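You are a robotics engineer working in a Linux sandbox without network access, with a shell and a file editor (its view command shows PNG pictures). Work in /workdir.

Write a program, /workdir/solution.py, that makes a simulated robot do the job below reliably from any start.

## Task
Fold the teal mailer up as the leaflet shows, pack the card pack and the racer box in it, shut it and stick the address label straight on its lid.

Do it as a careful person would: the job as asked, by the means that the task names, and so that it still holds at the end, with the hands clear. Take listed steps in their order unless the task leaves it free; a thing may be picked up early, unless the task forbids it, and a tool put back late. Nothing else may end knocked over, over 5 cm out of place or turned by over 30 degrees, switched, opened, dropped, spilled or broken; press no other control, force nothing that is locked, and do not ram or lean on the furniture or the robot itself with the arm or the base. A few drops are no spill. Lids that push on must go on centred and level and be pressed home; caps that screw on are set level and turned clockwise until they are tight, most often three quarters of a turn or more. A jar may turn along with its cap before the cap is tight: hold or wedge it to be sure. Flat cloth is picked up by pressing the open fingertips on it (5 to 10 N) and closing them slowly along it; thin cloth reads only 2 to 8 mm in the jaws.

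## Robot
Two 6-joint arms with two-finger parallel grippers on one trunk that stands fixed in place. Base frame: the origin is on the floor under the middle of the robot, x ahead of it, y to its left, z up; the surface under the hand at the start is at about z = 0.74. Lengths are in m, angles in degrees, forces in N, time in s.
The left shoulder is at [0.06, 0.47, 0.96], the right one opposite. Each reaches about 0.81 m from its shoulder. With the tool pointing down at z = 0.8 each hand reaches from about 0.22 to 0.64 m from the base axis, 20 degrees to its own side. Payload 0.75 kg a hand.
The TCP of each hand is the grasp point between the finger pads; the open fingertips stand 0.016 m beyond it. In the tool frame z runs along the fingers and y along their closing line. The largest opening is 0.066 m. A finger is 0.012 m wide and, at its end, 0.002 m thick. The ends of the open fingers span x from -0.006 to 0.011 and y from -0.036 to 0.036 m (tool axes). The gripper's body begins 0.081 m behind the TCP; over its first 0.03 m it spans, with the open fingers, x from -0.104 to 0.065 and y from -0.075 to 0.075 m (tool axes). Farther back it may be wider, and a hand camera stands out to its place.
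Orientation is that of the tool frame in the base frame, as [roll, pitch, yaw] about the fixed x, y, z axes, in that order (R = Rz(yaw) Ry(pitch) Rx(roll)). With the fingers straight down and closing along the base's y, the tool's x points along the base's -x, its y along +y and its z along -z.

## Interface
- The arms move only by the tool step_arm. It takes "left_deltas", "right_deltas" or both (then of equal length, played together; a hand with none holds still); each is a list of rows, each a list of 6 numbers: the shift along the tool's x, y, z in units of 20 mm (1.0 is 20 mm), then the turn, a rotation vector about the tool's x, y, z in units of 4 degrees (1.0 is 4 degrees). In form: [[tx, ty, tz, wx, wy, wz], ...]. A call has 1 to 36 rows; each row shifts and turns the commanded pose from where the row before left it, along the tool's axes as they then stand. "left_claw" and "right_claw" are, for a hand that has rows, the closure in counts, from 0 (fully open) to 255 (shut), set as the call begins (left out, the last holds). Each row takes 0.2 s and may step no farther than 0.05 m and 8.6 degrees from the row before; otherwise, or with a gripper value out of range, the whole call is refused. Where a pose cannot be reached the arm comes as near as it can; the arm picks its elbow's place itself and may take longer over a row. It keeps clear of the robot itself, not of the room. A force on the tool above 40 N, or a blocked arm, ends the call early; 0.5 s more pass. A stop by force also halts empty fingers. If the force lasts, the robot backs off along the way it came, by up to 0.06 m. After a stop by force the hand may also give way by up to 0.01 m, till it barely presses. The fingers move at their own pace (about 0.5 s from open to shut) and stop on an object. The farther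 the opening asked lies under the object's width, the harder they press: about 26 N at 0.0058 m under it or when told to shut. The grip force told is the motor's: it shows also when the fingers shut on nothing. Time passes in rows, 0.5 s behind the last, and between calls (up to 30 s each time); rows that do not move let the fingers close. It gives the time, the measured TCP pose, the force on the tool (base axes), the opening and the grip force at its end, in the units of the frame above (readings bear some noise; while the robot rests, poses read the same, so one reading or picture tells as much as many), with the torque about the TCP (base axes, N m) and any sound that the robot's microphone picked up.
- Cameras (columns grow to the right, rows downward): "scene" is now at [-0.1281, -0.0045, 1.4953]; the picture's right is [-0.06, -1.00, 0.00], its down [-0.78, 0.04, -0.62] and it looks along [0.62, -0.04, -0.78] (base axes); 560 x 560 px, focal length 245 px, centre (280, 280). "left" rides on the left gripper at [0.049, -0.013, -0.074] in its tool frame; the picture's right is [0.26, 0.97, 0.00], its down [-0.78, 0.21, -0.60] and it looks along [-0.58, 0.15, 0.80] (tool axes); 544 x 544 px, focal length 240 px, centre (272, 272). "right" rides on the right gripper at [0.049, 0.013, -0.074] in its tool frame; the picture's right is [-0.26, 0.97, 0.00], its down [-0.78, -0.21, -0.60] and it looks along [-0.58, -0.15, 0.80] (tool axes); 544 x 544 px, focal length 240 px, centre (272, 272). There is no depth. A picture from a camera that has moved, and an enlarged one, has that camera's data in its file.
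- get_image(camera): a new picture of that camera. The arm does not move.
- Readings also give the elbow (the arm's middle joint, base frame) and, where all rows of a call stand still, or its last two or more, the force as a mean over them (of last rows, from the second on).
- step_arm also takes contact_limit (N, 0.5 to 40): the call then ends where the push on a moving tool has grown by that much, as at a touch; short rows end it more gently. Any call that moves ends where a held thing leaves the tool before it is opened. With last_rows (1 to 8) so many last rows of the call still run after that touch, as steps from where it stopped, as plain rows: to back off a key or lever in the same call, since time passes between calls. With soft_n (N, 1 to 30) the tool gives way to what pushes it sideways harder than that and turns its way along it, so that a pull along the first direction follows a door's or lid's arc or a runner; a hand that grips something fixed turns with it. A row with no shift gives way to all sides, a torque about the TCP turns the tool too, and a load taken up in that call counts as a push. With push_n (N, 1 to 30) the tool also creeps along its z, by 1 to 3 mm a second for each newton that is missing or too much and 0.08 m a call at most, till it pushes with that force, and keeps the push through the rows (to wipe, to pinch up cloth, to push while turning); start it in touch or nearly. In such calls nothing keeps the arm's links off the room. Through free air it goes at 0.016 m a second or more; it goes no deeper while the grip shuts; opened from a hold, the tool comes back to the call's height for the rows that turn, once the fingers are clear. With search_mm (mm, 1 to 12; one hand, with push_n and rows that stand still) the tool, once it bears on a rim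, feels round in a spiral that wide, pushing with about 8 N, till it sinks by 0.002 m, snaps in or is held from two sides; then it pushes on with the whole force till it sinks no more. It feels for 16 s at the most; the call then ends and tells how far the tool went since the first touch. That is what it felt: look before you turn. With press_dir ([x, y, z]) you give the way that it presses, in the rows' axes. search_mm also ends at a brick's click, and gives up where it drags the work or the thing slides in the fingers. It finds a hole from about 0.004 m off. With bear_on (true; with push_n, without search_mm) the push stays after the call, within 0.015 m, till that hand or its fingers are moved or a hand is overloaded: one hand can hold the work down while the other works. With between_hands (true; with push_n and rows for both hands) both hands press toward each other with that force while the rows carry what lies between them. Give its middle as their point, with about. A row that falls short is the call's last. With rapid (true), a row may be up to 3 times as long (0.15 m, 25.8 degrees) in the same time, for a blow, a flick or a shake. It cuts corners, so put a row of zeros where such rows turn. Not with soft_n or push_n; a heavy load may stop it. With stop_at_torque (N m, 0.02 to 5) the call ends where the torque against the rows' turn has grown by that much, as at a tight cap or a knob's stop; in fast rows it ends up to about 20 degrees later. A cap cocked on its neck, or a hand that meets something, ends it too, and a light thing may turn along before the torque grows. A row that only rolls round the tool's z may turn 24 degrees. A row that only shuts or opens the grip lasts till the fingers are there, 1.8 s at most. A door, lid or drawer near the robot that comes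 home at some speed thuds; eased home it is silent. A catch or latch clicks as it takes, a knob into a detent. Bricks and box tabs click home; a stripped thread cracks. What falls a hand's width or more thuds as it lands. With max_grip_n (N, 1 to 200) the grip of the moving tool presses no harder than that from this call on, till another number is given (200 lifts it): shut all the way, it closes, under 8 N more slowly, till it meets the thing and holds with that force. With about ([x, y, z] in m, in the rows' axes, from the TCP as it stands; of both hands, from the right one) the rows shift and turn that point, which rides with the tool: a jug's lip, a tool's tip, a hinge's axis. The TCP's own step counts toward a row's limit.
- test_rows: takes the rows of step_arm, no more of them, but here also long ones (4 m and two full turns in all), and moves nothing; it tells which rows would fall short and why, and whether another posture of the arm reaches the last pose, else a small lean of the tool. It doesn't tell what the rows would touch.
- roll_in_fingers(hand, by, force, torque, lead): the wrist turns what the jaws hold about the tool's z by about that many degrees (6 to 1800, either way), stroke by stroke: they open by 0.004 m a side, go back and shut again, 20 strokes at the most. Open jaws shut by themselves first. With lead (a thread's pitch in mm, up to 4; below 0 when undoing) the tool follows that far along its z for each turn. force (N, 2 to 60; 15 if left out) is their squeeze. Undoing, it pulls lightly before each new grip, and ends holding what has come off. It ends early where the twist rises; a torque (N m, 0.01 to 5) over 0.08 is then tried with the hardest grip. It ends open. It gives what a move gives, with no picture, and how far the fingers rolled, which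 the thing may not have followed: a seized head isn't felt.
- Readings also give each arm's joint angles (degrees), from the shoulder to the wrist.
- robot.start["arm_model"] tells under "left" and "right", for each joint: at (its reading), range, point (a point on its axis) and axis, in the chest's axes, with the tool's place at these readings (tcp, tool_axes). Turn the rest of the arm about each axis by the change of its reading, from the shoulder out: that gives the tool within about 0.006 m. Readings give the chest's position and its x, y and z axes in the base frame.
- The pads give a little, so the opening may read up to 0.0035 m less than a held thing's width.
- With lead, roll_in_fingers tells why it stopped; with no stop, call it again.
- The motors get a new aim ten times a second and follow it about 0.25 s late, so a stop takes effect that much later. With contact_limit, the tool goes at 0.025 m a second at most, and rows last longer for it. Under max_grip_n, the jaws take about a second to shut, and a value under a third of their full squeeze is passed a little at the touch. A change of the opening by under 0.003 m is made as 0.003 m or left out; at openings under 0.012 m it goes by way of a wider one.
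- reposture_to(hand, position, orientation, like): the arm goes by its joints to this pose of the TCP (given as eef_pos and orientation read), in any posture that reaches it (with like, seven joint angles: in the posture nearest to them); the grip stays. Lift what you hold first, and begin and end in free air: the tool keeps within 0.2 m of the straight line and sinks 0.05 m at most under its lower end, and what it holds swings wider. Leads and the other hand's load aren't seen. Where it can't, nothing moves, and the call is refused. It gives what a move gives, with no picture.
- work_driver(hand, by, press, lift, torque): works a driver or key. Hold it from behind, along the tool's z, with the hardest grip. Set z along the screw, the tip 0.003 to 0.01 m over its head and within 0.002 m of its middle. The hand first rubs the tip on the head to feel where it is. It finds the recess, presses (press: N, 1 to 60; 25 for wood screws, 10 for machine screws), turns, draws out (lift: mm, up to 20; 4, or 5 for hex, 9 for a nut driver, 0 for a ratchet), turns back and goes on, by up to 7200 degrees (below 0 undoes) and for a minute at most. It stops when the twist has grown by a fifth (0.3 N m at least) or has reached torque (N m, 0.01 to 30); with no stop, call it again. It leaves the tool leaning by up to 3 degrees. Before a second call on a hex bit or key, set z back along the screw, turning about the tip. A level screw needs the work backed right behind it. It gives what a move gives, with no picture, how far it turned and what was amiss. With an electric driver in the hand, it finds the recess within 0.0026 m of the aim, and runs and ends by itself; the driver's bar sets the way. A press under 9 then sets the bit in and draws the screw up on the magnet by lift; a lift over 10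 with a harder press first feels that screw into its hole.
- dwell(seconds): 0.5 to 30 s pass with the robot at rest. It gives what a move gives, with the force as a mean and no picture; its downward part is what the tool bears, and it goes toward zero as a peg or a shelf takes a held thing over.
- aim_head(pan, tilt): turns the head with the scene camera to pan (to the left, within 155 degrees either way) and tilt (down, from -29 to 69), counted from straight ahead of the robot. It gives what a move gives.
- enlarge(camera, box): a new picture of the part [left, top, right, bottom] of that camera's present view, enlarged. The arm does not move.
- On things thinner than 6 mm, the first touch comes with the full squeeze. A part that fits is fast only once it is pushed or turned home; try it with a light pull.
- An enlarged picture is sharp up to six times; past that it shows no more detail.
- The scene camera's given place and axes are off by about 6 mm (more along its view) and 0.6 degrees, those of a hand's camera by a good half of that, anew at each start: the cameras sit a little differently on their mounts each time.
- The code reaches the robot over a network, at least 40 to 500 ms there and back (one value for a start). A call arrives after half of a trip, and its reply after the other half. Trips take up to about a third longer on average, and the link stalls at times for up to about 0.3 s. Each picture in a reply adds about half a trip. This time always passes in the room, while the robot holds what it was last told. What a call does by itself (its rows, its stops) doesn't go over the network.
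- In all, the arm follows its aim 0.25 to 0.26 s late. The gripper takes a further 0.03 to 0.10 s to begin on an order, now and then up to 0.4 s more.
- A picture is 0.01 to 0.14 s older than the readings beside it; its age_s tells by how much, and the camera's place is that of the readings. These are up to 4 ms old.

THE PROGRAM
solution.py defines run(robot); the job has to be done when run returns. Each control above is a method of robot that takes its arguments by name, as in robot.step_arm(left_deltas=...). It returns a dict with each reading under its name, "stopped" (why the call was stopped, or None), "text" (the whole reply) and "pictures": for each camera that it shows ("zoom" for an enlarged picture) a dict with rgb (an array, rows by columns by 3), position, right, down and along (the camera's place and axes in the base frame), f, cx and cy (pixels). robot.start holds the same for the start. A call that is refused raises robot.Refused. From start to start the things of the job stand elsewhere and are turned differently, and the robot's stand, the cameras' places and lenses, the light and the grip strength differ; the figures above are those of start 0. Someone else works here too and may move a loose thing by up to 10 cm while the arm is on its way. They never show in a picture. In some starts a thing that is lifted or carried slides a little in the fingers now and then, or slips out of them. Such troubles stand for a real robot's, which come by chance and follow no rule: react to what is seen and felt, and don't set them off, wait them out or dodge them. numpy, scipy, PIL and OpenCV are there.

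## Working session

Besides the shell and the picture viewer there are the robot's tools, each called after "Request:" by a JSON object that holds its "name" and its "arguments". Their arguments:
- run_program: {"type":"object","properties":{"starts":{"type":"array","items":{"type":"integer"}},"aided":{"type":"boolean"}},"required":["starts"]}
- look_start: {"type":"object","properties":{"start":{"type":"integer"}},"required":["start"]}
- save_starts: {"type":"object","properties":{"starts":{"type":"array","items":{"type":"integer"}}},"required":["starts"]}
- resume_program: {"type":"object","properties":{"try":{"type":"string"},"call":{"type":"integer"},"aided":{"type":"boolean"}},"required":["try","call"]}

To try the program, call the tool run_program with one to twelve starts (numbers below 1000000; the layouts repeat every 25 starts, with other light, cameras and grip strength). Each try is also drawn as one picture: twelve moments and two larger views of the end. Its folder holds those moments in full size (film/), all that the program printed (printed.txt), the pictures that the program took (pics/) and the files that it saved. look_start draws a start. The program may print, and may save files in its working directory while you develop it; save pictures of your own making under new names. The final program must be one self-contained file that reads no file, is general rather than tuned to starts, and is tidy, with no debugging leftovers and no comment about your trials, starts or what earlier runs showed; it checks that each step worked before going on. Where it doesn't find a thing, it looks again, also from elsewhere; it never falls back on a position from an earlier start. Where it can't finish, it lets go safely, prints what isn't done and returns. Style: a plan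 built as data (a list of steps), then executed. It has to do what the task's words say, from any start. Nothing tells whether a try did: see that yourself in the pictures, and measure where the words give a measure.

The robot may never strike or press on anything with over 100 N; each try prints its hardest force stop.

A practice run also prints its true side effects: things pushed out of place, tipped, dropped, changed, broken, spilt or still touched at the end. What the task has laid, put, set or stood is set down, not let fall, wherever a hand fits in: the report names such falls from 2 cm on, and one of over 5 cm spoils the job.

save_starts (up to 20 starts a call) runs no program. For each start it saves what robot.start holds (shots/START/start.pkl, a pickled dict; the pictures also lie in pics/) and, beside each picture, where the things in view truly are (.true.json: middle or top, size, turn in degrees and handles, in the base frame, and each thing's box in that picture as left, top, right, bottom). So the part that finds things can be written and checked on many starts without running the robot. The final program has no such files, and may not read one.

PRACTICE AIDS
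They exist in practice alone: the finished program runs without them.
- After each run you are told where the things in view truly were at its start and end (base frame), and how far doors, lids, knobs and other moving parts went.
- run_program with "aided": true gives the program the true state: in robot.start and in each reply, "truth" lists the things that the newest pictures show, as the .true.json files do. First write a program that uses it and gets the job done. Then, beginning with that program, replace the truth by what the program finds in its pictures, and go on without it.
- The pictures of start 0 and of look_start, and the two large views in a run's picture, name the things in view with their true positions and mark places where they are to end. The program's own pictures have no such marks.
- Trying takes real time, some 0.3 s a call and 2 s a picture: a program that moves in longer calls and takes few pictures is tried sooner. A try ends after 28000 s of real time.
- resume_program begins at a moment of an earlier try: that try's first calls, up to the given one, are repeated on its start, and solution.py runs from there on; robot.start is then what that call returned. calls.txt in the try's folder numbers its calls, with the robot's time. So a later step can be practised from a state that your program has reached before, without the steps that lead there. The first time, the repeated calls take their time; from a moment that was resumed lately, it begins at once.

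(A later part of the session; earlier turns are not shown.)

```bash
cd /workdir; ls; ls src; wc -l src/*.py; cat src/s1_core.py
```

```text
__pycache__
dev
pics
runs
shots
solution.py
src
start0
tmp1.py
tmp2.py
v
d0_dev.py
lg.sh
lib.py
mk.py
mont.py
o1.py
o2.py
o3.py
s1_core.py
s2_model.py
s3_cal.py
s4_job.py
x1.py
x2.py
x3.py
xb.py
   59 src/d0_dev.py
   65 src/lib.py
   10 src/mk.py
   11 src/mont.py
    8 src/o1.py
   11 src/o2.py
    8 src/o3.py
  374 src/s1_core.py
  197 src/s2_model.py
   96 src/s3_cal.py
   71 src/s4_job.py
   12 src/x1.py
   16 src/x2.py
    3 src/x3.py
   31 src/xb.py
  972 total
"""Fold the teal mailer, pack it, shut it and label it.

Lengths are in mm and angles in degrees unless a name says otherwise. The mailer's own frame has its
origin under the middle of its floor, X towards the lid, Y to the left and Z up.
"""
import cv2
import numpy as np
from scipy.ndimage import map_coordinates
from scipy.optimize import least_squares
from scipy.spatial.transform import Rotation

TABLE = 740.0
HANDS = ('left', 'right')
SIDE = {'left': 1, 'right': -1}
OTHER = {'left': 'right', 'right': 'left'}
EX, EY, EZ = np.eye(3)
inv = np.linalg.inv
norm = np.linalg.norm


class Setback(Exception):
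    """A step went wrong in a way that another attempt may mend."""


# ---------------------------------------------------------------- geometry

def vec(*values):
    return np.array(values, float)


def sin(degrees):
    return np.sin(np.radians(degrees))


def cos(degrees):
    return np.cos(np.radians(degrees))


def wrap(degrees, period=360):
    return (degrees + period / 2) % period - period / 2


def unit(v):
    return np.asarray(v, float) / norm(v)


def spin(rotvec):
    """Rotation matrix of a rotation vector in radians."""
    return cv2.Rodrigues(np.asarray(rotvec, float))[0]


def rotvec_of(rotation):
    return Rotation.from_matrix(rotation[:3, :3]).as_rotvec()


def turn(axis, degrees):
    return spin(unit(axis) * np.radians(degrees))


def pose(rotation=np.eye(3), place=(0, 0, 0)):
    result = np.eye(4)
    result[:3, :3], result[:3, 3] = rotation, place
    return result


def shift(x=0.0, y=0.0, z=0.0):
    return pose(place=(x, y, z))


def nudge(six):
    """Pose of a shift in mm followed by a rotation vector in degrees."""
    return pose(spin(np.radians(six[3:])), six[:3])


def about(point, axis, degrees):
    rotation = turn(axis, degrees)
    return pose(rotation, point - rotation @ point)


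def on_table(x, y, yaw, z=0.0):
    return pose(turn(EZ, yaw), (x, y, TABLE + z))


def yaw_of(frame):
    return np.degrees(np.arctan2(frame[1, 0], frame[0, 0]))


def carry(frame, points):
    return np.asarray(points, float) @ frame[:3, :3].T + frame[:3, 3]


def gap(a, b):
    """Distance and angle between two poses."""
    return norm(a[:3, 3] - b[:3, 3]), np.degrees(norm(rotvec_of(a[:3, :3].T @ b[:3, :3])))


def between(a, b, share):
    rotation = a[:3, :3] @ spin(share * rotvec_of(a[:3, :3].T @ b[:3, :3]))
    return pose(rotation, a[:3, 3] + share * (b[:3, 3] - a[:3, 3]))


def pieces(a, b, stride, twist):
    distance, angle = gap(a, b)
    return max(1, int(np.ceil(max(distance / stride, angle / twist) - 1e-6)))


def attitude(lean_x, lean_y, camera):
    """Tool axes of a hand that leans towards X and Y by these angles, its camera on the side of this bearing."""
    z = -unit([np.tan(np.radians(lean_x)), np.tan(np.radians(lean_y)), 1])
    y = unit(np.cross(z, [cos(camera), sin(camera), 0]))
    return np.column_stack([np.cross(y, z), y, z])


# ---------------------------------------------------------------- arms

TIP = shift(3.7, 0, 16)            # the point between the ends of the fingers, in the tool frame
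OPEN = 66.0


class Arm:
    """One arm: its kinematics, the errors found in them, and the lag that friction gives its joints."""

    JOINTS = [0, 1, 3, 4, 5, 6]
    STIFFNESS = vec(110, 190, 170, 30, 60, 15) * 1000
    SAG = vec(0, 2.35, 1.3, 6, 3, 0)              # degrees for each metre that the hand's weight hangs out
    PLAY = vec(0.17, 0.01, -0.03, 0.15, 0.17, 0.19)
    EASY = np.radians([45, 15, 80, 0, 70, 0])

    def __init__(self, name, start):
        model = {key: np.array(value, float) for key, value in start['arm_model'][name].items()
                 if key in ('at', 'range', 'point', 'axis', 'tcp', 'tool_axes')}
        chest = vec(*start['chest position'])
        self.name = name
        self.zero = np.radians(model['at'][self.JOINTS])
        self.limits = np.radians(model['range'][self.JOINTS])
        self.points = (model['point'][self.JOINTS] + chest) * 1000
        self.axes = np.array([unit(axis) for axis in model['axis'][self.JOINTS]])
        self.tool = pose(Rotation.from_matrix(model['tool_axes'].T).as_matrix(), (model['tcp'] + chest) * 1000)
        self.base, self.offsets = np.eye(4), np.zeros(6)
        self.extra_sag, self.extra_play = np.zeros(6), np.zeros(6)
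        self.read(start)
        self.mount = inv(self.told) @ Picture(start['pictures'][name]).camera
        self.restart()

    def chain(self, q):
        """Tool pose and Jacobian at these joint angles."""
        frame, axes, points = np.eye(4), [], []
        for axis, point, angle in zip(self.axes, self.points, q - self.zero):
            axes.append(frame[:3, :3] @ axis)
            points.append(carry(frame, point))
            rotation = spin(axis * angle)
            frame = frame @ pose(rotation, point - rotation @ point)
        frame = frame @ self.tool
        return frame, np.vstack([np.cross(axes, frame[:3, 3] - np.array(points)).T, np.transpose(axes)])

    def solve(self, target, q):
        """Joint angles near q that give this tool pose, and what they miss it by."""
        weights = vec(1, 1, 1, 200, 200, 200)
        for _ in range(60):
            frame, jacobian = self.chain(q)
            error = np.r_[target[:3, 3] - frame[:3, 3], rotvec_of(target @ inv(frame))] * weights
            if norm(error) < 0.01:
                break
            jacobian = jacobian * weights[:, None]
            step = jacobian.T @ np.linalg.solve(jacobian @ jacobian.T + 10 * np.eye(6), error)
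            q = q + step / max(1, np.abs(step).max() / 0.3)
        return q, norm(error)

    def true_tool(self, q):
        return self.base @ self.chain(q + self.offsets)[0]

    @property
    def tip(self):
        return self.true_tool(self.q) @ TIP

    @property
    def flipped(self):
        return self.q[4] < 0

    def joints_for(self, tip, near=None, flipped=False):
        """Motor angles that bring the fingertips to this pose: near the given ones, or with the wrist bent this way."""
        q, miss = self.solve(inv(self.base) @ tip @ inv(TIP), self.EASY if near is None else near + self.offsets)
        if near is None:
            q = wrap(q, 2 * np.pi)
            if (q[4] < 0) != flipped:
                q = self.solve(inv(self.base) @ tip @ inv(TIP),
                               wrap(q * vec(1, 1, 1, 1, -1, 1) + vec(0, 0, 0, np.pi, 0, np.pi), 2 * np.pi))[0]
        q = q - self.offsets
        if miss > 1 or np.minimum(q - self.limits[:, 0], self.limits[:, 1] - q).min() < np.radians(1):
            raise Setback(f'the {self.name} hand cannot reach {tip[:3, 3].round()}')
        return q

    def reaches(self, *path, flipped=False):
        q = None
        try:
            for tip in path:
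                q = self.joints_for(tip, q, flipped)
        except Setback:
            return False
        return True

    def read(self, reply):
        reading = {key[len(self.name) + 1:]: value for key, value in reply.items() if key.startswith(self.name + '_')}
        rotation = Rotation.from_euler('xyz', reading['orientation'], degrees=True).as_matrix()
        self.told = pose(rotation, vec(*reading['eef_pos']) * 1000)
        self.q = self.solve(self.told, np.radians(reading['joint angles'])[self.JOINTS])[0]
        self.force = vec(*reading.get('mean force', reading['force']))
        self.width = reading['width'] * 1000

    def restart(self, command=None):
        """Take the present place as the goal, as the robot does after a stop."""
        self.command = self.told if command is None else command
        self.aim = self.solve(self.command, self.q)[0]
        self.goal, self.synced = self.tip, command is not None

    def lag(self, q):
        """By how much the joints hang under their aims, and by how much more friction holds them back."""
        frame, jacobian = self.chain(q)
        lever = (jacobian[2] - 120 * np.cross(jacobian[3:].T, frame[:3, 2])[:, 2]) / 1000
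        return (np.radians(self.SAG * lever) + self.extra_sag,
                np.radians(self.PLAY + 1.6 * np.abs(lever)) + self.extra_play)

    def aims_along(self, path, force):
        """Motor aims that lead the fingertips along the path in spite of friction, pushing with this force."""
        sag, play = self.lag(self.q)
        drag = np.clip((self.aim - self.q - sag) / play, -1, 1)
        q, aims, self.run = self.q, [], np.zeros(6)
        for tip in path:
            step = self.joints_for(tip, q) - q
            q = q + step
            self.run = np.where(step * self.run < 0, step, self.run + step)
            drag = np.clip(drag + step / np.radians(0.04), -1, 1)
            sag, play = self.lag(q)
            aims.append(q + sag + play * drag + self.chain(q)[1][:3].T @ force / self.STIFFNESS)
        return aims

    def learn_lag(self):
        """After a move through free air, note by how much each joint has stayed behind its aim."""
        sag, play = self.lag(self.q)
        way = np.sign(self.run) * (np.abs(self.run) > np.radians(0.08))
        surprise = np.clip(self.aim - self.q - sag - play * way, -0.01, 0.01) * np.abs(way)
        self.extra_sag += 0.4 * surprise
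        self.extra_play = np.clip(self.extra_play + 0.06 * surprise * way, -0.001, 0.004)


class Rig:
    """Both arms and the cameras, moved by true fingertip poses."""

    def __init__(self, robot):
        self.robot = robot
        self.arm = {hand: Arm(hand, robot.start) for hand in HANDS}
        self.heard = ''

    def call(self, control, **arguments):
        try:
            reply = getattr(self.robot, control)(**arguments)
        except self.robot.Refused as refusal:
            raise Setback(f'{control} was refused: {refusal}')
        if 'left_eef_pos' in reply:
            for arm in self.arm.values():
                arm.read(reply)
        self.heard += ' '.join(line for line in reply['text'].splitlines() if 'click' in line)
        return reply

    @staticmethod
    def in_step(starts, goals, stride, twist):
        """Cut the hands' ways through their goals into equally many short pieces."""
        ways = {hand: [starts[hand]] for hand in goals}
        for i in range(max(map(len, goals.values()))):
            ends = {hand: (ways[hand][-1], goals[hand][min(i, len(goals[hand]) - 1)]) for hand in goals}
            count = max(pieces(*pair, stride, twist) for pair in ends.values())
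            for hand, pair in ends.items():
                ways[hand] += [between(*pair, (k + 1) / count) for k in range(count)]
        return ways

    def move(self, goals, stride=25.0, width=None, force=None, free=False, rest=1, **options):
        """Lead the fingertips straight through their goals, a stride in each fifth of a second.

        goals, width and force are given by hand; free says that the move ends in free air.
        """
        goals = {hand: goal if isinstance(goal, list) else [goal] for hand, goal in goals.items()}
        ways = self.in_step({hand: self.arm[hand].goal for hand in goals}, goals, stride, 6.5)
        aims = {hand: self.arm[hand].aims_along(way[1:], (force or {}).get(hand, np.zeros(3)))
                for hand, way in ways.items()}
        commands = self.in_step({hand: self.arm[hand].command for hand in goals},
                                {hand: [self.arm[hand].chain(q)[0] for q in aims[hand]] for hand in goals}, 49, 8.4)
        self.play({hand: way + way[-1:] * rest for hand, way in commands.items()}, width or {}, options)
        for hand in goals:
            arm = self.arm[hand]
            arm.command, arm.aim, arm.goal = commands[hand][-1], aims[hand][-1], ways[hand][-1]
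            if free and arm.synced:
                arm.learn_lag()

    def play(self, commands, width, options):
        rows = {}
        for hand, way in commands.items():
            steps = [inv(a) @ b for a, b in zip(way, way[1:])]
            rows[hand] = [np.r_[step[:3, 3] / 20, np.degrees(rotvec_of(step)) / 4].tolist() for step in steps]
        claws = {f'{hand}_claw': int(round(255 * (1 - opening / OPEN))) for hand, opening in width.items()}
        for first in range(0, max(map(len, rows.values())), 36):
            deltas = {f'{hand}_deltas': rows[hand][first:first + 36] for hand in rows}
            reply = self.call('step_arm', **deltas, **claws, **options)
            trouble = reply['stopped'] or next((key for key in reply if 'out of reach' in key), None)
            if trouble:
                for hand in rows:
                    self.arm[hand].restart()
                raise Setback(f'a move was stopped: {trouble}')

    def grip(self, hand, width, rest=4, **options):
        self.play({hand: [self.arm[hand].command] * (rest + 1)}, {hand: width}, options)

    def settle(self, *hands, within=0.7):
        for _ in range(3):
            late = {hand: self.arm[hand].goal for hand in hands
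                    if gap(self.arm[hand].tip, self.arm[hand].goal)[0] > within}
            if not late:
                break
            self.move(late, free=True)

    def travel(self, goals, width=None):
        """Take the hands through free air to these poses, turning them the way that their joints allow."""
        ends = {hand: (self.arm[hand].q, self.arm[hand].joints_for(goal, flipped=self.arm[hand].flipped))
                for hand, goal in goals.items()}
        count = max(int(np.degrees(np.abs(b - a).max()) / 6) + 1 for a, b in ends.values())
        ways = {}
        for hand, (a, b) in ends.items():
            arm, ways[hand] = self.arm[hand], []
            for share in np.linspace(0, 1, count + 1)[1:]:
                place = between(arm.goal, goals[hand], share)[:3, 3]
                ways[hand].append(pose((arm.true_tool(a + share * (b - a)) @ TIP)[:3, :3], place))
        self.move(ways, stride=35, width=width, free=True)

    def anchor(self, hand, tip, flipped=False):
        """Go to a pose in free air by its absolute place, after which the robot's aim is known exactly."""
        arm = self.arm[hand]
        q = arm.joints_for(tip, flipped=flipped)
        tool = arm.chain(q)[0]
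        self.call('reposture_to', hand=hand, position=(tool[:3, 3] / 1000).tolist(),
                  orientation=Rotation.from_matrix(tool[:3, :3]).as_euler('xyz', degrees=True).tolist(),
                  like=np.insert(np.degrees(q), 2, 0).tolist())
        arm.restart(tool)

    def picture(self, camera):
        picture = Picture(self.call('get_image', camera=camera)['pictures'][camera])
        if camera in HANDS:
            arm = self.arm[camera]
            picture.q, picture.camera = arm.q, arm.true_tool(arm.q) @ arm.mount
        return picture


class Picture:
    """A picture with the pose and lens of its camera."""

    def __init__(self, data):
        self.rgb = np.asarray(data['rgb'], np.float32)
        self.focal, self.centre = data['f'], vec(data['cx'], data['cy'])
        axes = np.column_stack([data['right'], data['down'], data['along']])
        self.camera = pose(Rotation.from_matrix(axes).as_matrix(), vec(*data['position']) * 1000)
        red, green, blue = cv2.GaussianBlur(self.rgb, (0, 0), 0.6).transpose(2, 0, 1)
        self.light = green
        self.teal = (np.minimum(green, 1.3 * blue) + np.minimum(blue, 1.3 * green)) / 2 - red
        self.tint = (np.minimum(green, blue) - red) / (np.maximum(green, blue) + 15)

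    def pixels(self, points, camera=None):
        local = carry(inv(self.camera if camera is None else camera), points)
        return local[..., :2] / np.maximum(local[..., 2:], 1.0) * self.focal + self.centre

    def rays(self, pixels):
        flat = (np.asarray(pixels) - self.centre) / self.focal
        return np.concatenate([flat, np.ones_like(flat[..., :1])], -1) @ self.camera[:3, :3].T

    @staticmethod
    def sample(layer, pixels, outside=np.nan):
        return map_coordinates(layer, [pixels[..., 1] - 0.5, pixels[..., 0] - 0.5], order=1, cval=outside)
```

```bash
cd /workdir/src; cat s2_model.py; cat s4_job.py
```

```text
# ---------------------------------------------------------------- the mailer and how it is seen

CARD = 3.0


class Panel:
    """A convex piece of card, hinged to its parent along the side from its last corner to its first."""

    def __init__(self, parent, corners, creases=()):
        self.parent = parent
        self.corners = np.array(corners, float)
        sides = np.roll(self.corners, -1, 0) - self.corners
        normals = np.column_stack([sides[:, 1], -sides[:, 0]]) / norm(sides, axis=1)[:, None]
        self.normals = normals * np.sign(normals[0] @ (self.corners[0] - self.corners.mean(0)))
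        self.bounds = (self.normals * self.corners).sum(1)
        self.hinge = np.r_[self.corners[0], CARD / 2]
        self.axis = np.cross(EZ, np.r_[self.normals[-1], 0])
        marks = [(*(self.corners[i] + side * share), *self.normals[i], i not in creases and i != len(sides) - 1)
                 for i, side in enumerate(sides) if norm(side) > 8
                 for share in np.linspace(0, 1, int(norm(side) / 5) + 3)[1:-1]]
        self.marks = np.array(marks)            # points on the outline: place, outward normal, whether it is cut


def mailer_panels():
    def whole(half):
        return half + [(x, -y) for x, y in reversed(half)]

    panels = {
        'floor': Panel(None, whole([(-56.5, 93.2), (56.5, 93.2)]), (0, 1, 2)),
        'front wall': Panel('floor', whole([(-56.5, 90), (-121.4, 90)]), (0, 2)),
        'back wall': Panel('floor', whole([(56.5, 90), (121.4, 90)]), (0, 1, 2)),
        'lid': Panel('back wall', whole([(121.4, 82), (231.4, 82)]), (0, 1, 2)),
        'tuck flap': Panel('lid', whole([(231.4, 77.4), (273, 77.4), (281.3, 74.3), (287.1, 68.6), (291.3, 57)])),
    }
    ear = [(60, 90), (60.4, 138.3), (63, 142.5), (103.8, 142.5), (117.8, 116.3), (119.6, 90)]
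    wing = [(125.8, 82), (127.1, 93), (132.2, 104), (140.1, 114), (153.1, 125.8), (171, 138.2), (206.1, 138.2),
            (225.5, 82)]
    for hand, side in SIDE.items():
        for name, parent, corners, creases in (
                ('front ear', 'front wall', [(-x, y) for x, y in ear], ()),
                ('back ear', 'back wall', ear, ()),
                ('outer wall', 'floor', [(-57.9, 93.2), (-57.9, 158.2), (57.9, 158.2), (57.9, 93.2)], (1,)),
                ('wall top', f'{hand} outer wall', [(-54, 158.2), (-54, 165), (54, 165), (54, 158.2)], (1,)),
                ('inner wall', f'{hand} wall top', [(-54, 165), (-50.9, 228.7), (50.9, 228.7), (54, 165)], ()),
                ('wing', 'lid', wing, ())):
            panels[f'{hand} {name}'] = Panel(parent, [(x, y * side) for x, y in corners], creases)
    return panels


PANELS = mailer_panels()


class Mailer:
    """Where the mailer lies and how far each of its creases is folded."""

    def __init__(self, x, y, yaw, angles=None):
        self.place = vec(x, y, yaw)
        self.angles = dict.fromkeys(PANELS, 0.0) | (angles or {})

    @property
    def frame(self):
        return on_table(*self.place)

    def changed(self, move=(0, 0, 0), angles=None):
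        return Mailer(*(self.place + move), self.angles | (angles or {}))

    def frames(self):
        frames = {None: self.frame}
        for name, panel in PANELS.items():
            frames[name] = frames[panel.parent] @ about(panel.hinge, panel.axis, self.angles[name])
        return np.array([frames[name] for name in PANELS])

    def spot(self, panel, point):
        """Where a point, given as it lies on the flat blank, has gone with its panel."""
        return carry(self.frames()[list(PANELS).index(panel)], point)

    def footprint(self):
        """Corners of each panel in the world."""
        return [carry(frame, np.c_[panel.corners, np.zeros(len(panel.corners))])
                for frame, panel in zip(self.frames(), PANELS.values())]

    def depth(self, eye, rays):
        """How many ray lengths from the eye each ray meets card."""
        nearest = np.full(len(rays), np.inf)
        for frame, panel in zip(self.frames(), PANELS.values()):
            origin, way = carry(inv(frame), eye), rays @ frame[:3, :3]
            for level in (0.0, CARD):
                reach = (level - origin[2]) / np.where(np.abs(way[:, 2]) < 1e-9, 1e-9, way[:, 2])
                spots = origin[:2] + way[:, :2] * reach[:, None]
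                inside = (spots @ panel.normals.T < panel.bounds + 0.5).all(1) & (reach > 0)
                nearest = np.where(inside, np.minimum(nearest, reach), nearest)
        return nearest


class Outline:
    """The points of a mailer's outline that a picture should show as an edge of its teal faces."""

    def __init__(self, mailer, picture, only=None):
        self.picture = picture
        eye, frames, rows = picture.camera[:3, 3], mailer.frames(), []
        for i, (name, panel) in enumerate(PANELS.items()):
            local = carry(inv(frames[i]), eye)
            if (only is None or name in only) and abs(local[2]) > 0.12 * norm(local - panel.hinge):
                level = CARD * (local[2] > 0)
                rows += [(i, x, y, level, nx, ny, 0, cut) for x, y, nx, ny, cut in panel.marks]
        rows = np.array(rows).reshape(-1, 8)
        self.panel, self.local = rows[:, 0].astype(int), rows[:, 1:4]
        points = self.points(frames)
        outward = np.einsum('nij,nj->ni', frames[self.panel, :3, :3], rows[:, 4:7])
        along = np.einsum('nij,nj->ni', frames[self.panel, :3, :3], np.cross(EZ, rows[:, 4:7]))
        pixels = picture.pixels(points)
        tangent = picture.pixels(points + along) - pixels
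        normal = np.column_stack([tangent[:, 1], -tangent[:, 0]]) / (norm(tangent, axis=1)[:, None] + 1e-9)
        normal *= np.sign((normal * (picture.pixels(points + outward) - pixels)).sum(1))[:, None]
        distance = carry(inv(picture.camera), points)[:, 2]
        unhidden = mailer.depth(eye, points - eye) > 1 - 4 / np.maximum(distance, 5)
        beyond = mailer.depth(eye, picture.rays(pixels + normal * (2 + 2.5 * picture.focal / np.maximum(distance, 20))[:, None]))
        edge_on_view = (rows[:, 7] > 0) & (((eye - points) * outward).sum(1) > 0.35 * norm(eye - points, axis=1))
        keep = (distance > 25) & unhidden & (np.isinf(beyond) | edge_on_view)
        keep &= ((pixels > 6) & (pixels < vec(*picture.teal.shape[::-1]) - 6)).all(1)
        self.panel, self.local, self.normal, self.expected = self.panel[keep], self.local[keep], normal[keep], pixels[keep]

    def points(self, frames):
        return np.einsum('nij,nj->ni', frames[self.panel, :3, :3], self.local) + frames[self.panel, :3, 3]

    def search(self, reach):
        """Look across the outline, this many pixels either way, for the place where the teal ends."""
        steps = np.arange(-reach - 3, reach + 3.1, 0.5)
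        line = self.expected[:, None] + self.normal[:, None] * steps[:, None]
        teal, tint, light = (Picture.sample(layer, line) for layer in
                             (self.picture.teal, self.picture.tint, self.picture.light))
        with np.errstate(invalid='ignore'):
            drop = teal[:, 4:-8] - teal[:, 8:-4]
            real = (tint[:, 1:-11] > 0.2) & (drop > 0.3 * teal[:, 1:-11]) & (light[:, 11:-1] > 0.45 * light[:, 1:-11])
        score = np.where(real, drop, 0) * (1 - 0.4 * np.abs(steps[6:-6]) / reach)
        best, each = score.argmax(1), np.arange(len(score))
        window = np.stack([teal[each, best + k] for k in range(2, 11)], 1)
        share = np.clip((window - window[:, -1:]) / (window[:, :1] - window[:, -1:] + 1e-6), 0, 1)
        offset = steps[best + 2] + (share.sum(1) - 0.5) * 0.5
        self.found = (score[each, best] > 7) & np.isfinite(offset)
        self.seen = self.expected + self.normal * np.nan_to_num(offset)[:, None]
        return self

    def misfit(self, frames, camera=None):
        pixels = self.picture.pixels(self.points(frames), camera)
        return ((pixels - self.seen) * self.normal).sum(1)[self.found]


def robust_fit(residuals, count, scale, prior=None, rounds=3):
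    """A few reweighted Gauss-Newton rounds from zero. Returns the values and their information matrix."""
    x = np.zeros(count)
    pull = np.diag(1 / np.asarray(prior if prior is not None else [1e3] * count, float) ** 2)
    base = residuals(x)
    jacobian = np.column_stack([(residuals(step * 0.01) - base) / 0.01 for step in np.eye(count)])
    for _ in range(rounds):
        now = residuals(x)
        weighted = jacobian.T / (scale ** 2 + now ** 2)
        information = weighted @ jacobian
        x = x - np.linalg.solve(information + pull, weighted @ now + pull @ x)
    return x, information


def find_flat(picture):
    """Search the whole table top in a picture for the flat blank."""
    cell, size = 4.0, 161
    x, y = np.meshgrid(np.arange(-150, 900, cell), np.arange(-700, 700, cell), indexing='ij')
    tint = Picture.sample(picture.tint, picture.pixels(np.stack([x, y, np.full_like(x, TABLE + CARD)], -1)))
    light = Picture.sample(picture.light, picture.pixels(np.stack([x, y, np.full_like(x, TABLE + CARD)], -1)))
    evidence = (np.nan_to_num(tint) > 0.25) * 1.0 - ((np.nan_to_num(tint) < 0.12) & (np.nan_to_num(light) > 90))
    best = (-np.inf, None)
    for yaw in range(-180, 180, 3):
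        shape = np.zeros((size, size), np.uint8)
        for corners in Mailer(0, 0, yaw).footprint():
            cv2.fillConvexPoly(shape, np.round(corners[:, 1::-1] / cell + size // 2).astype(np.int32), 1)
        score = cv2.matchTemplate(evidence.astype(np.float32), shape.astype(np.float32), cv2.TM_CCORR) / shape.sum()
        i, j = np.unravel_index(score.argmax(), score.shape)
        if score[i, j] > best[0]:
            best = (score[i, j], Mailer(x[i + size // 2, 0], y[0, j + size // 2], yaw))
    if best[0] < 0.4:
        raise Setback('the flat mailer is not in view')
    return best[1]


def fit_camera(mailer, picture, reaches=(30, 20, 12, 6, 4, 3)):
    """Move the picture's camera to where the known mailer says it was. Returns the information on that pose."""
    frames = mailer.frames()
    for reach in reaches:
        outline = Outline(mailer, picture).search(reach)
        if outline.found.sum() < 40:
            return None
        x, information = robust_fit(lambda x: outline.misfit(frames, picture.camera @ nudge(x)), 6,
                                    max(0.4, reach / 5), [20, 20, 20, 5, 5, 5])
        picture.camera = picture.camera @ nudge(x)
    close = np.abs(outline.misfit(frames)) < 0.8
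    return information if close.sum() > 60 and close.mean() > 0.75 else None


# ---------------------------------------------------------------- the job

def park_pose(hand):
    side = SIDE[hand]
    return pose(attitude(0, 0, 180 * side), (330, 330 * side, TABLE + 250))


def finger(axes, place, outward, width=OPEN):
    """Pose of a hand whose finger on the outward side ends at this place."""
    return pose(axes, place) @ shift(0, -np.sign(axes[:, 1] @ outward) * width / 2, 0)


def on_panel(mailer, panel, point, bearing, rise, camera, width):
    """Pose of a hand with one fingertip at a point of a panel, and the other finger on the panel's inner side.

    Seen on the flat blank, the hand lies towards this bearing and rises from the card by this angle, with its
    camera to the left (1) or the right (-1) of the bearing.
    """
    frame = mailer.frames()[list(PANELS).index(panel)]
    axes = turn(EZ, bearing) @ turn(EY, -rise) @ np.column_stack([camera * EY, -camera * EZ, -EX])
    return frame @ pose(axes, point) @ shift(0, -camera * width / 2, 0)


def raised(tip, height):
    return shift(z=height) @ tip


def drawn_back(tip, distance):
    return tip @ shift(z=-distance)


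def grounded(tip, level, width=0.0):
    """This pose, lifted or lowered till the lowest corner of its fingertips is at this level over the table."""
    low = tip[2, 3] - 5.2 * abs(tip[2, 0]) - (width / 2 + 1) * abs(tip[2, 1])
    return raised(tip, TABLE + level - low)


class Job:
    def __init__(self, robot):
        self.rig = Rig(robot)
        self.mailer = None

    def park(self, *hands):
        for hand in hands:
            arm = self.rig.arm[hand]
            if arm.flipped or not arm.synced:
                self.rig.travel({hand: pose(arm.goal[:3, :3], park_pose(hand)[:3, 3])})
                self.rig.anchor(hand, park_pose(hand))
        self.rig.travel({hand: park_pose(hand) for hand in hands})

    def press(self, hand, tip, newtons, width=0.0):
        """Set the fingertips down from just above and press."""
        self.rig.move({hand: raised(tip, 5)}, free=True, width={hand: width})
        self.rig.settle(hand)
        self.rig.move({hand: tip}, stride=3, force={hand: -newtons * EZ})

    def drag(self, target):
        rig, start = self.rig, self.mailer
        hand = 'left' if start.place[1] + target.place[1] > 0 else 'right'
        grip = pose(attitude(0, 0, 180 * SIDE[hand]), (30, 0, CARD))
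        way = [Mailer(*(start.place + share * (target.place - start.place))).frame @ grip for share in np.linspace(0, 1, 9)]
        rig.travel({hand: raised(way[0], 60)}, {hand: OPEN})
        self.press(hand, way[0], 5, OPEN)
        rig.move({hand: way[1:]}, stride=10, force={hand: -5 * EZ})
        behind = (way[-1] - rig.arm[hand].tip)[:2, 3]
        rig.move({hand: shift(*np.clip(behind, -15, 15)) @ way[-1]}, stride=5, force={hand: -5 * EZ})
        rig.move({hand: [way[-1], raised(way[-1], 60)]}, free=True)
        self.park(hand)
        self.mailer = start.changed(target.place - start.place)
```

```bash
cd /workdir/src; cat d0_dev.py; cat xb.py; cat x3.py; cat mk.py; cat lg.sh; cat lib.py; cat mont.py
```

```text
# ---- dev layer
import pickle, os, time
np.set_printoptions(precision=2, suppress=True, linewidth=220)
LOG = open('log.txt', 'w') if not os.environ.get('OFFLINE') else None
def note(*a): print(*a, file=LOG, flush=True)
class Spy:
    def __init__(s, robot, n=0):
        s._r = robot; s.start = robot.start; s.Refused = robot.Refused; s.n = n; s.truth = {}; s.now = {}; s.eat(robot.start); s.last = robot.start
    def eat(s, r):
        if r.get('truth'):
            s.now = {x['name'].replace('teal mailer ', '').replace('lid wing', 'wing'): x for x in r['truth']}; s.truth.update(s.now)
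    def __getattr__(s, k):
        f = getattr(s._r, k)
        def g(**a):
            s.n += 1; r = f(**a); s.eat(r); s.last = r if 'clock' in r and 'left_eef_pos' in r else s.last
            if r.get('stopped'): note('STOP', s.n, r['stopped'][:150])
            for kk, v in r.items():
                if not ('times; it has' in kk or kk.startswith(('left_', 'right_', 'chest', 'head', 'left joints', 'right joints', 'stopped')) or kk in ('text', 'clock', 'truth', 'pictures', 'arm_model', 'stops so far', 'taken')): note('NOTE', s.n, kk, ':', v)
            return r
        return g
    def angles(s):
        return ' '.join(f"{''.join(w[0] for w in k.split())}={x['now']:.0f}" for k, x in s.now.items() if 'now' in x and abs(x['now']) > 0.5)
    def mailer(s):
        m = s.truth['teal mailer']
        return Mailer(m['centre'][0] * 1000, m['centre'][1] * 1000, m['yaw'] + 90, {k: x['now'] for k, x in s.truth.items() if k in PANELS and 'now' in x})
def snap(rig, name, X=None, size=420, cam='scene'):
    if cam == 'scene':
        if not hasattr(rig, 'scene0'): rig.scene0 = rig.picture('scene')
        p = rig.scene0; c = p.pixels(X); h = size / 2 * p.focal / carry(inv(p.camera), X)[2]; c = np.clip(c, h, 560 - h)
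        d = rig.call('enlarge', camera='scene', box=[int(v) for v in (c[0] - h, c[1] - h, c[0] + h, c[1] + h)])['pictures']['zoom']
    else: d = rig.call('get_image', camera=cam)['pictures'][cam]
    cv2.imwrite(name + '.png', d['rgb'][:, :, ::-1])
def save(job, name):
    r = job.rig.robot; job.rig.robot = None; s0 = job.rig.__dict__.pop('scene0', None)
    def plain(o):
        if isinstance(o, (Arm, Rig, Mailer, Job)): return ('@', type(o).__name__, plain(o.__dict__))
        if isinstance(o, dict): return {k: plain(v) for k, v in o.items()}
        return o
    pickle.dump((plain(job), r.n, r.truth), open(f'ck_{name}.pkl', 'wb')); job.rig.robot = r
    if s0: job.rig.scene0 = s0
    note('== checkpoint', name, 'call', r.n, 't', r.last.get('clock'))
def restore(blob, robot):
    def full(o):
        if isinstance(o, tuple) and len(o) == 3 and isinstance(o[0], str) and o[0] == '@':
            x = object.__new__(globals()[o[1]]); x.__dict__.update(full(o[2])); return x
        if isinstance(o, dict): return {k: full(v) for k, v in o.items()}
        return o
    j, n, truth = pickle.loads(blob); job = full(j)
    if robot is not None:
        job.rig.robot = Spy(robot, n); job.rig.robot.truth = truth | job.rig.robot.truth
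    return job
def guarded(f):
    def run(robot):
        try: f(restore(CK, robot) if CK else Job(Spy(robot)))
        except Exception:
            import traceback; note("\n".join(l[:170] for l in traceback.format_exc().splitlines() if "^^" not in l and "~~" not in l)[-600:])
    return run
def rel(job,h,panel,outward):
    R=job.rig.robot; a=job.rig.arm[h]; m=R.mailer(); t=a.tip; t=t@shift(0,np.sign(t[:3,1]@outward)*a.width/2,0)
    return f"{R.angles()} at {(m.place).round()} tip {carry(inv(m.frames()[list(PANELS).index(panel)]),t[:3,3]).round(1)} F {a.force.round()} w {a.width:.1f}"
def tween(keys,n=4):
    keys=np.array(keys,float); return [a+(b-a)*s for a,b in zip(keys,keys[1:]) for s in np.linspace(0,1,n+1)[1:]]
def wall(job,name,h,hold,top=100):
    rig=job.rig; R=rig.robot; m=job.mailer; F=m.frame; s=SIDE[h]; e=1 if name=='back' else -1; W=name+' wall'; E=f'{h} {name} ear'; o=OTHER[h]
    def K(th,al,x,y,z,psi,rise,w): return on_panel(m.changed(angles={W:th,E:al}),E,(e*x,s*y,z),s*(90-e*(90-psi)),rise,s*e,w)
    i=[0]
    def say():
        n=f'{name[0]}{i[0]:02d}'; i[0]+=1; note(n,rel(job,h,E,-m.changed(angles=R.mailer().angles).frames()[list(PANELS).index(E)][:3,2]+s*EY*0.2)); snap(rig,n,carry(F,(40*e,0,50)))
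    def go(keys,**k): rig.move({h:[K(*x) for x in tween(keys)]},width={h:keys[-1][-1] if keys[-1][-1]>3 else 0},**k); say()
    hold=grounded(F@hold,3); a=K(0,0,92,146,0,90,84,66)
    rig.travel({o:raised(hold,40),h:raised(a,40)},{o:0,h:66}); job.press(o,hold,10)
    rig.move({h:raised(a,6)},free=True); rig.settle(h); rig.move({h:a},stride=4)
    rig.move({h:K(0,0,92,135,0,90,84,66)},stride=4); say()
    rig.move({h:[K(0,al,92,134,-1,90,90-t-al,66) for al,t in ((15,6),(32,12),(50,20),(70,24),(90,22),(112,18))]},stride=18,rest=2); say()
    rig.move({h:[K(0,90,92,138,-1,90,-22,66),K(0,67,92,160,-8,90,0,66)]},stride=18); say()
    go([(0,67,92,160,-8,90,0,66),(0,67,110,152,-15,65,0,34)],free=True)
    go([(0,67,110,152,-15,65,0,34),(0,67,98,108,-15,60,0,34)],stride=15,free=True)
    go([(0,67,98,108,0,60,0,3),(0,67,98,108,0,60,0,3)],rest=3)
    go([(0,67,98,108,0,60,0,3),(20,55,98,108,0,59,0,3),(45,30,98,108,0,57,0,3)],stride=10)
    go([(45,30,98,108,0,57,0,3),(75,0,98,108,0,55,0,3)],stride=10)
    rig.move({o:drawn_back(raised(hold,5),90)}); job.park(o); say()
    go([(75,0,98,108,0,55,0,3),(top,0,98,108,0,55,0,3)],stride=10); save(job,name+'100')
    ax=rig.arm[h].goal[:3,:3]
    P=lambda th,x,y,w: finger(ax,m.changed(angles={W:th}).spot(W,(e*x,s*y,0)),e*F[:3,0],w)
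    rig.move({h:[P(top+8,100,96,20),P(top+16,104,88,20)]+[P(th,105,85,20) for th in (125,135,145)]},width={h:20},stride=12,rest=3); say()
    rig.move({h:[P(th,105,85,20) for th in (130,115,100,85)]},stride=10); say()
    rig.move({h:drawn_back(rig.arm[h].goal,100)}); job.park(h); say()
    job.mailer=R.mailer(); save(job,name)
@guarded
def run(job):
    wall(job,'back','right',pose(attitude(0,30,90),(-15,-35,3)))
#!/usr/bin/env python3
# mk.py exp.py [run ckname]  -> solution.py
import sys,glob,base64,pickle,py_compile,os
os.chdir('/workdir/src')
s=''.join(open(f).read() for f in sorted(glob.glob('s[0-9]*.py')))+open('d0_dev.py').read()
if len(sys.argv)>2:
    d=sorted(glob.glob(f'/workdir/runs/{sys.argv[2]}*'))[0]; b=open(f'{d}/ck_{sys.argv[3]}.pkl','rb').read()
    s+=f"import base64\nCK=base64.b64decode({base64.b64encode(b)!r})\nCKNAME={sys.argv[3]!r}\n"; print('resume',os.path.basename(d),'call',pickle.loads(b)[1])
else: s+="CK=None\n"
open('/workdir/solution.py','w').write(s+open(sys.argv[1]).read()); py_compile.compile('/workdir/solution.py',doraise=True); print('built')
#!/bin/bash
d=$(ls -dt /workdir/runs/*/ | head -1); cat $d/log.txt
import os,glob; os.environ['OFFLINE']='1'
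for f in sorted(glob.glob('/workdir/src/s[0-9]*.py'))+['/workdir/src/d0_dev.py']: exec(compile(open(f).read(),f,'exec'))
def start(s): return pickle.load(open(f'/workdir/shots/{s}/start.pkl','rb'))
import json
def things(s,cam='scene'): return {x['name']:x for x in json.load(open(f'/workdir/shots/{s}/pics/000_{cam}.true.json'))['things']}
def true_mailer(s):
    t=things(s)['teal mailer']; return Mailer(t['centre'][0]*1000,t['centre'][1]*1000,t['yaw']+90)
from scipy.optimize import nnls
def box(x,y,z): return np.array([[a,b,c] for a in x for b in y for c in z],float)
def mailer_parts(m): return {n:carry(f,[[x,y,z] for x,y in p.corners for z in (0,3)]) for f,(n,p) in zip(m.frames(),PANELS.items())}
def hand_parts(G,w,h):
    f=np.vstack([box((-a,a),(i,o),(z,)) for z,a,i,o in ((0,5.5,0,2.5),(-57,24,4,25),(-70,28,5,26),(-97,21,7,26))])+[0,w/2,0]; s=-13 if h=='left' else 13
    P={'f+':f,'f-':f*[1,-1,1],'rail':box((-22,22),(-75,75),(-97,-122)),'cube':box((22,62),(s-13,s+13),(-88,-112)),'d405':box((-115,-40),(-22,22),(-113,-160)),
       'motor':box((-40,15),(-20,20),(-122,-155)),'wrist':box((-28,28),(-28,28),(-155,-235))}
    return {k:carry(G,v) for k,v in P.items()}
def cdist(a,b):
    ca,cb=a.mean(0),b.mean(0); lo=norm(ca-cb)-norm(a-ca,axis=1).max()-norm(b-cb,axis=1).max()
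    if lo>50: return lo
    Mx=np.zeros((5,len(a)+len(b))); Mx[:3]=np.vstack([a-ca,ca-b]).T/1000; Mx[3,:len(a)]=30; Mx[4,len(a):]=30
    return nnls(Mx,[0,0,0,30,30],maxiter=2000)[1]*1000
PLATFORM=box((-300,175),(-700,700),(780,835))
ARM={h:Arm(h,start(13)) for h in HANDS}
def short(n): return ''.join(x[0] for x in n.split()) if ' ' in n else n
def gaps(m,hands,extra={},thr=12,ik=True):
    Pm=mailer_parts(m); H={h:hand_parts(G,w,h) for h,(G,w) in hands.items()}; out={}
    for h,(G,w) in hands.items():
        if ik:
            a=ARM[h]
            try:
                q=a.joints_for(G); mg=np.degrees(np.minimum(q-a.limits[:,0],a.limits[:,1]-q))
                if mg.min()<6: out[f'{h[0]} IK{mg.argmin()}']=mg.min()
                fr=np.eye(4); pt=[]
                for ax,p,an in zip(a.axes,a.points,q-a.zero):
                    pt.append(carry(fr,p)); fr=fr@about(p,ax,np.degrees(an))
                H[h]['arm']=np.vstack([box(*[(-25,25)]*3)+pt[4],box(*[(-30,30)]*3)+pt[2]])
            except Setback: out[h[0]+' IK']=-1
        for k,v in H[h].items():
            if k[0]!='f': out[f'{h[0]}.{k}-table']=v[:,2].min()-740
            for n,p in {**Pm,'platform':PLATFORM,**extra}.items(): out[f"{h[0]}.{k}-{short(n)}"]=cdist(v,p)
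    if len(H)==2:
        for k,v in H['left'].items():
            for n,p in H['right'].items(): out[f'l.{k}-r.{n}']=cdist(v,p)
    return {k:round(v) for k,v in out.items() if v<thr or 'IK' in k}
def draw(m,hands,name='/workdir/v/b.png',extra={},size=420,span=520):
    """three orthographic views"""
    from scipy.spatial import ConvexHull
    parts=[(v,(160,150,20)) for v in mailer_parts(m).values()]+[(v,(0,120,230)) for v in extra.values()]
    for h,(G,w) in hands.items(): parts+=[(v,(60,60,200) if h=='left' else (60,60,60)) for v in hand_parts(G,w,h).values()]
    ims=[]; c=carry(m.frame,(20,0,0))
    for A_ in (np.array([[0,-1,0],[-1,0,0]]),np.array([[0,-1,0],[0,0,-1]]),np.array([[1,0,0],[0,0,-1]])):
        im=np.full((size,size,3),255,np.uint8); o=c+(0,0,span*.35*(A_[1,2]!=0))
        for v,col in parts:
            p=((v-o)@A_.T*size/span+size/2); cv2.polylines(im,[cv2.convexHull((p*16).astype(np.int32))],True,col,1,cv2.LINE_AA,4)
        ims.append(im)
    im=np.hstack(ims)
    if name: cv2.imwrite(name,im)
    return im
def optimise(f,x0,sig,n=600,seed=0):
    """maximise f by a small evolution strategy"""
    rg=np.random.default_rng(seed); x=np.array(x0,float); sig=np.array(sig,float); best=(f(x),x.copy()); s=sig.copy()
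    for g in range(n//20):
        X=x+s*rg.standard_normal((20,len(x))); v=np.array([f(a) for a in X]); i=np.argsort(-v)[:5]
        if v[i[0]]>best[0]: best=(v[i[0]],X[i[0]].copy())
        s=0.7*s+0.3*np.sqrt(((X[i]-x)**2).mean(0)); x=X[i].mean(0)
    return best
import sys,cv2,numpy as np,glob,os
# mont.py run cols size names...
run=sorted(glob.glob('/workdir/runs/*'),key=os.path.getmtime)[-1] if sys.argv[1]=='-' else glob.glob(f'/workdir/runs/{sys.argv[1]}_*')[0]
cols,size=int(sys.argv[2]),int(sys.argv[3])
fs=[f for n in sys.argv[4:] for f in sorted(glob.glob(f'{run}/{n}.png')+glob.glob(f'{run}/{n}.jpg'))]
ims=[]
for f in fs:
    im=cv2.imread(f); im=cv2.resize(im,(size,size),interpolation=cv2.INTER_AREA if size<im.shape[0] else cv2.INTER_CUBIC)
    cv2.putText(im,os.path.basename(f)[:-4],(3,14),0,0.5,(0,255,255),1); ims.append(im)
while len(ims)%cols: ims.append(np.zeros_like(ims[0]))
cv2.imwrite('/workdir/v/a.png',np.vstack([np.hstack(ims[i:i+cols]) for i in range(0,len(ims),cols)])); print(run,len(fs))
```

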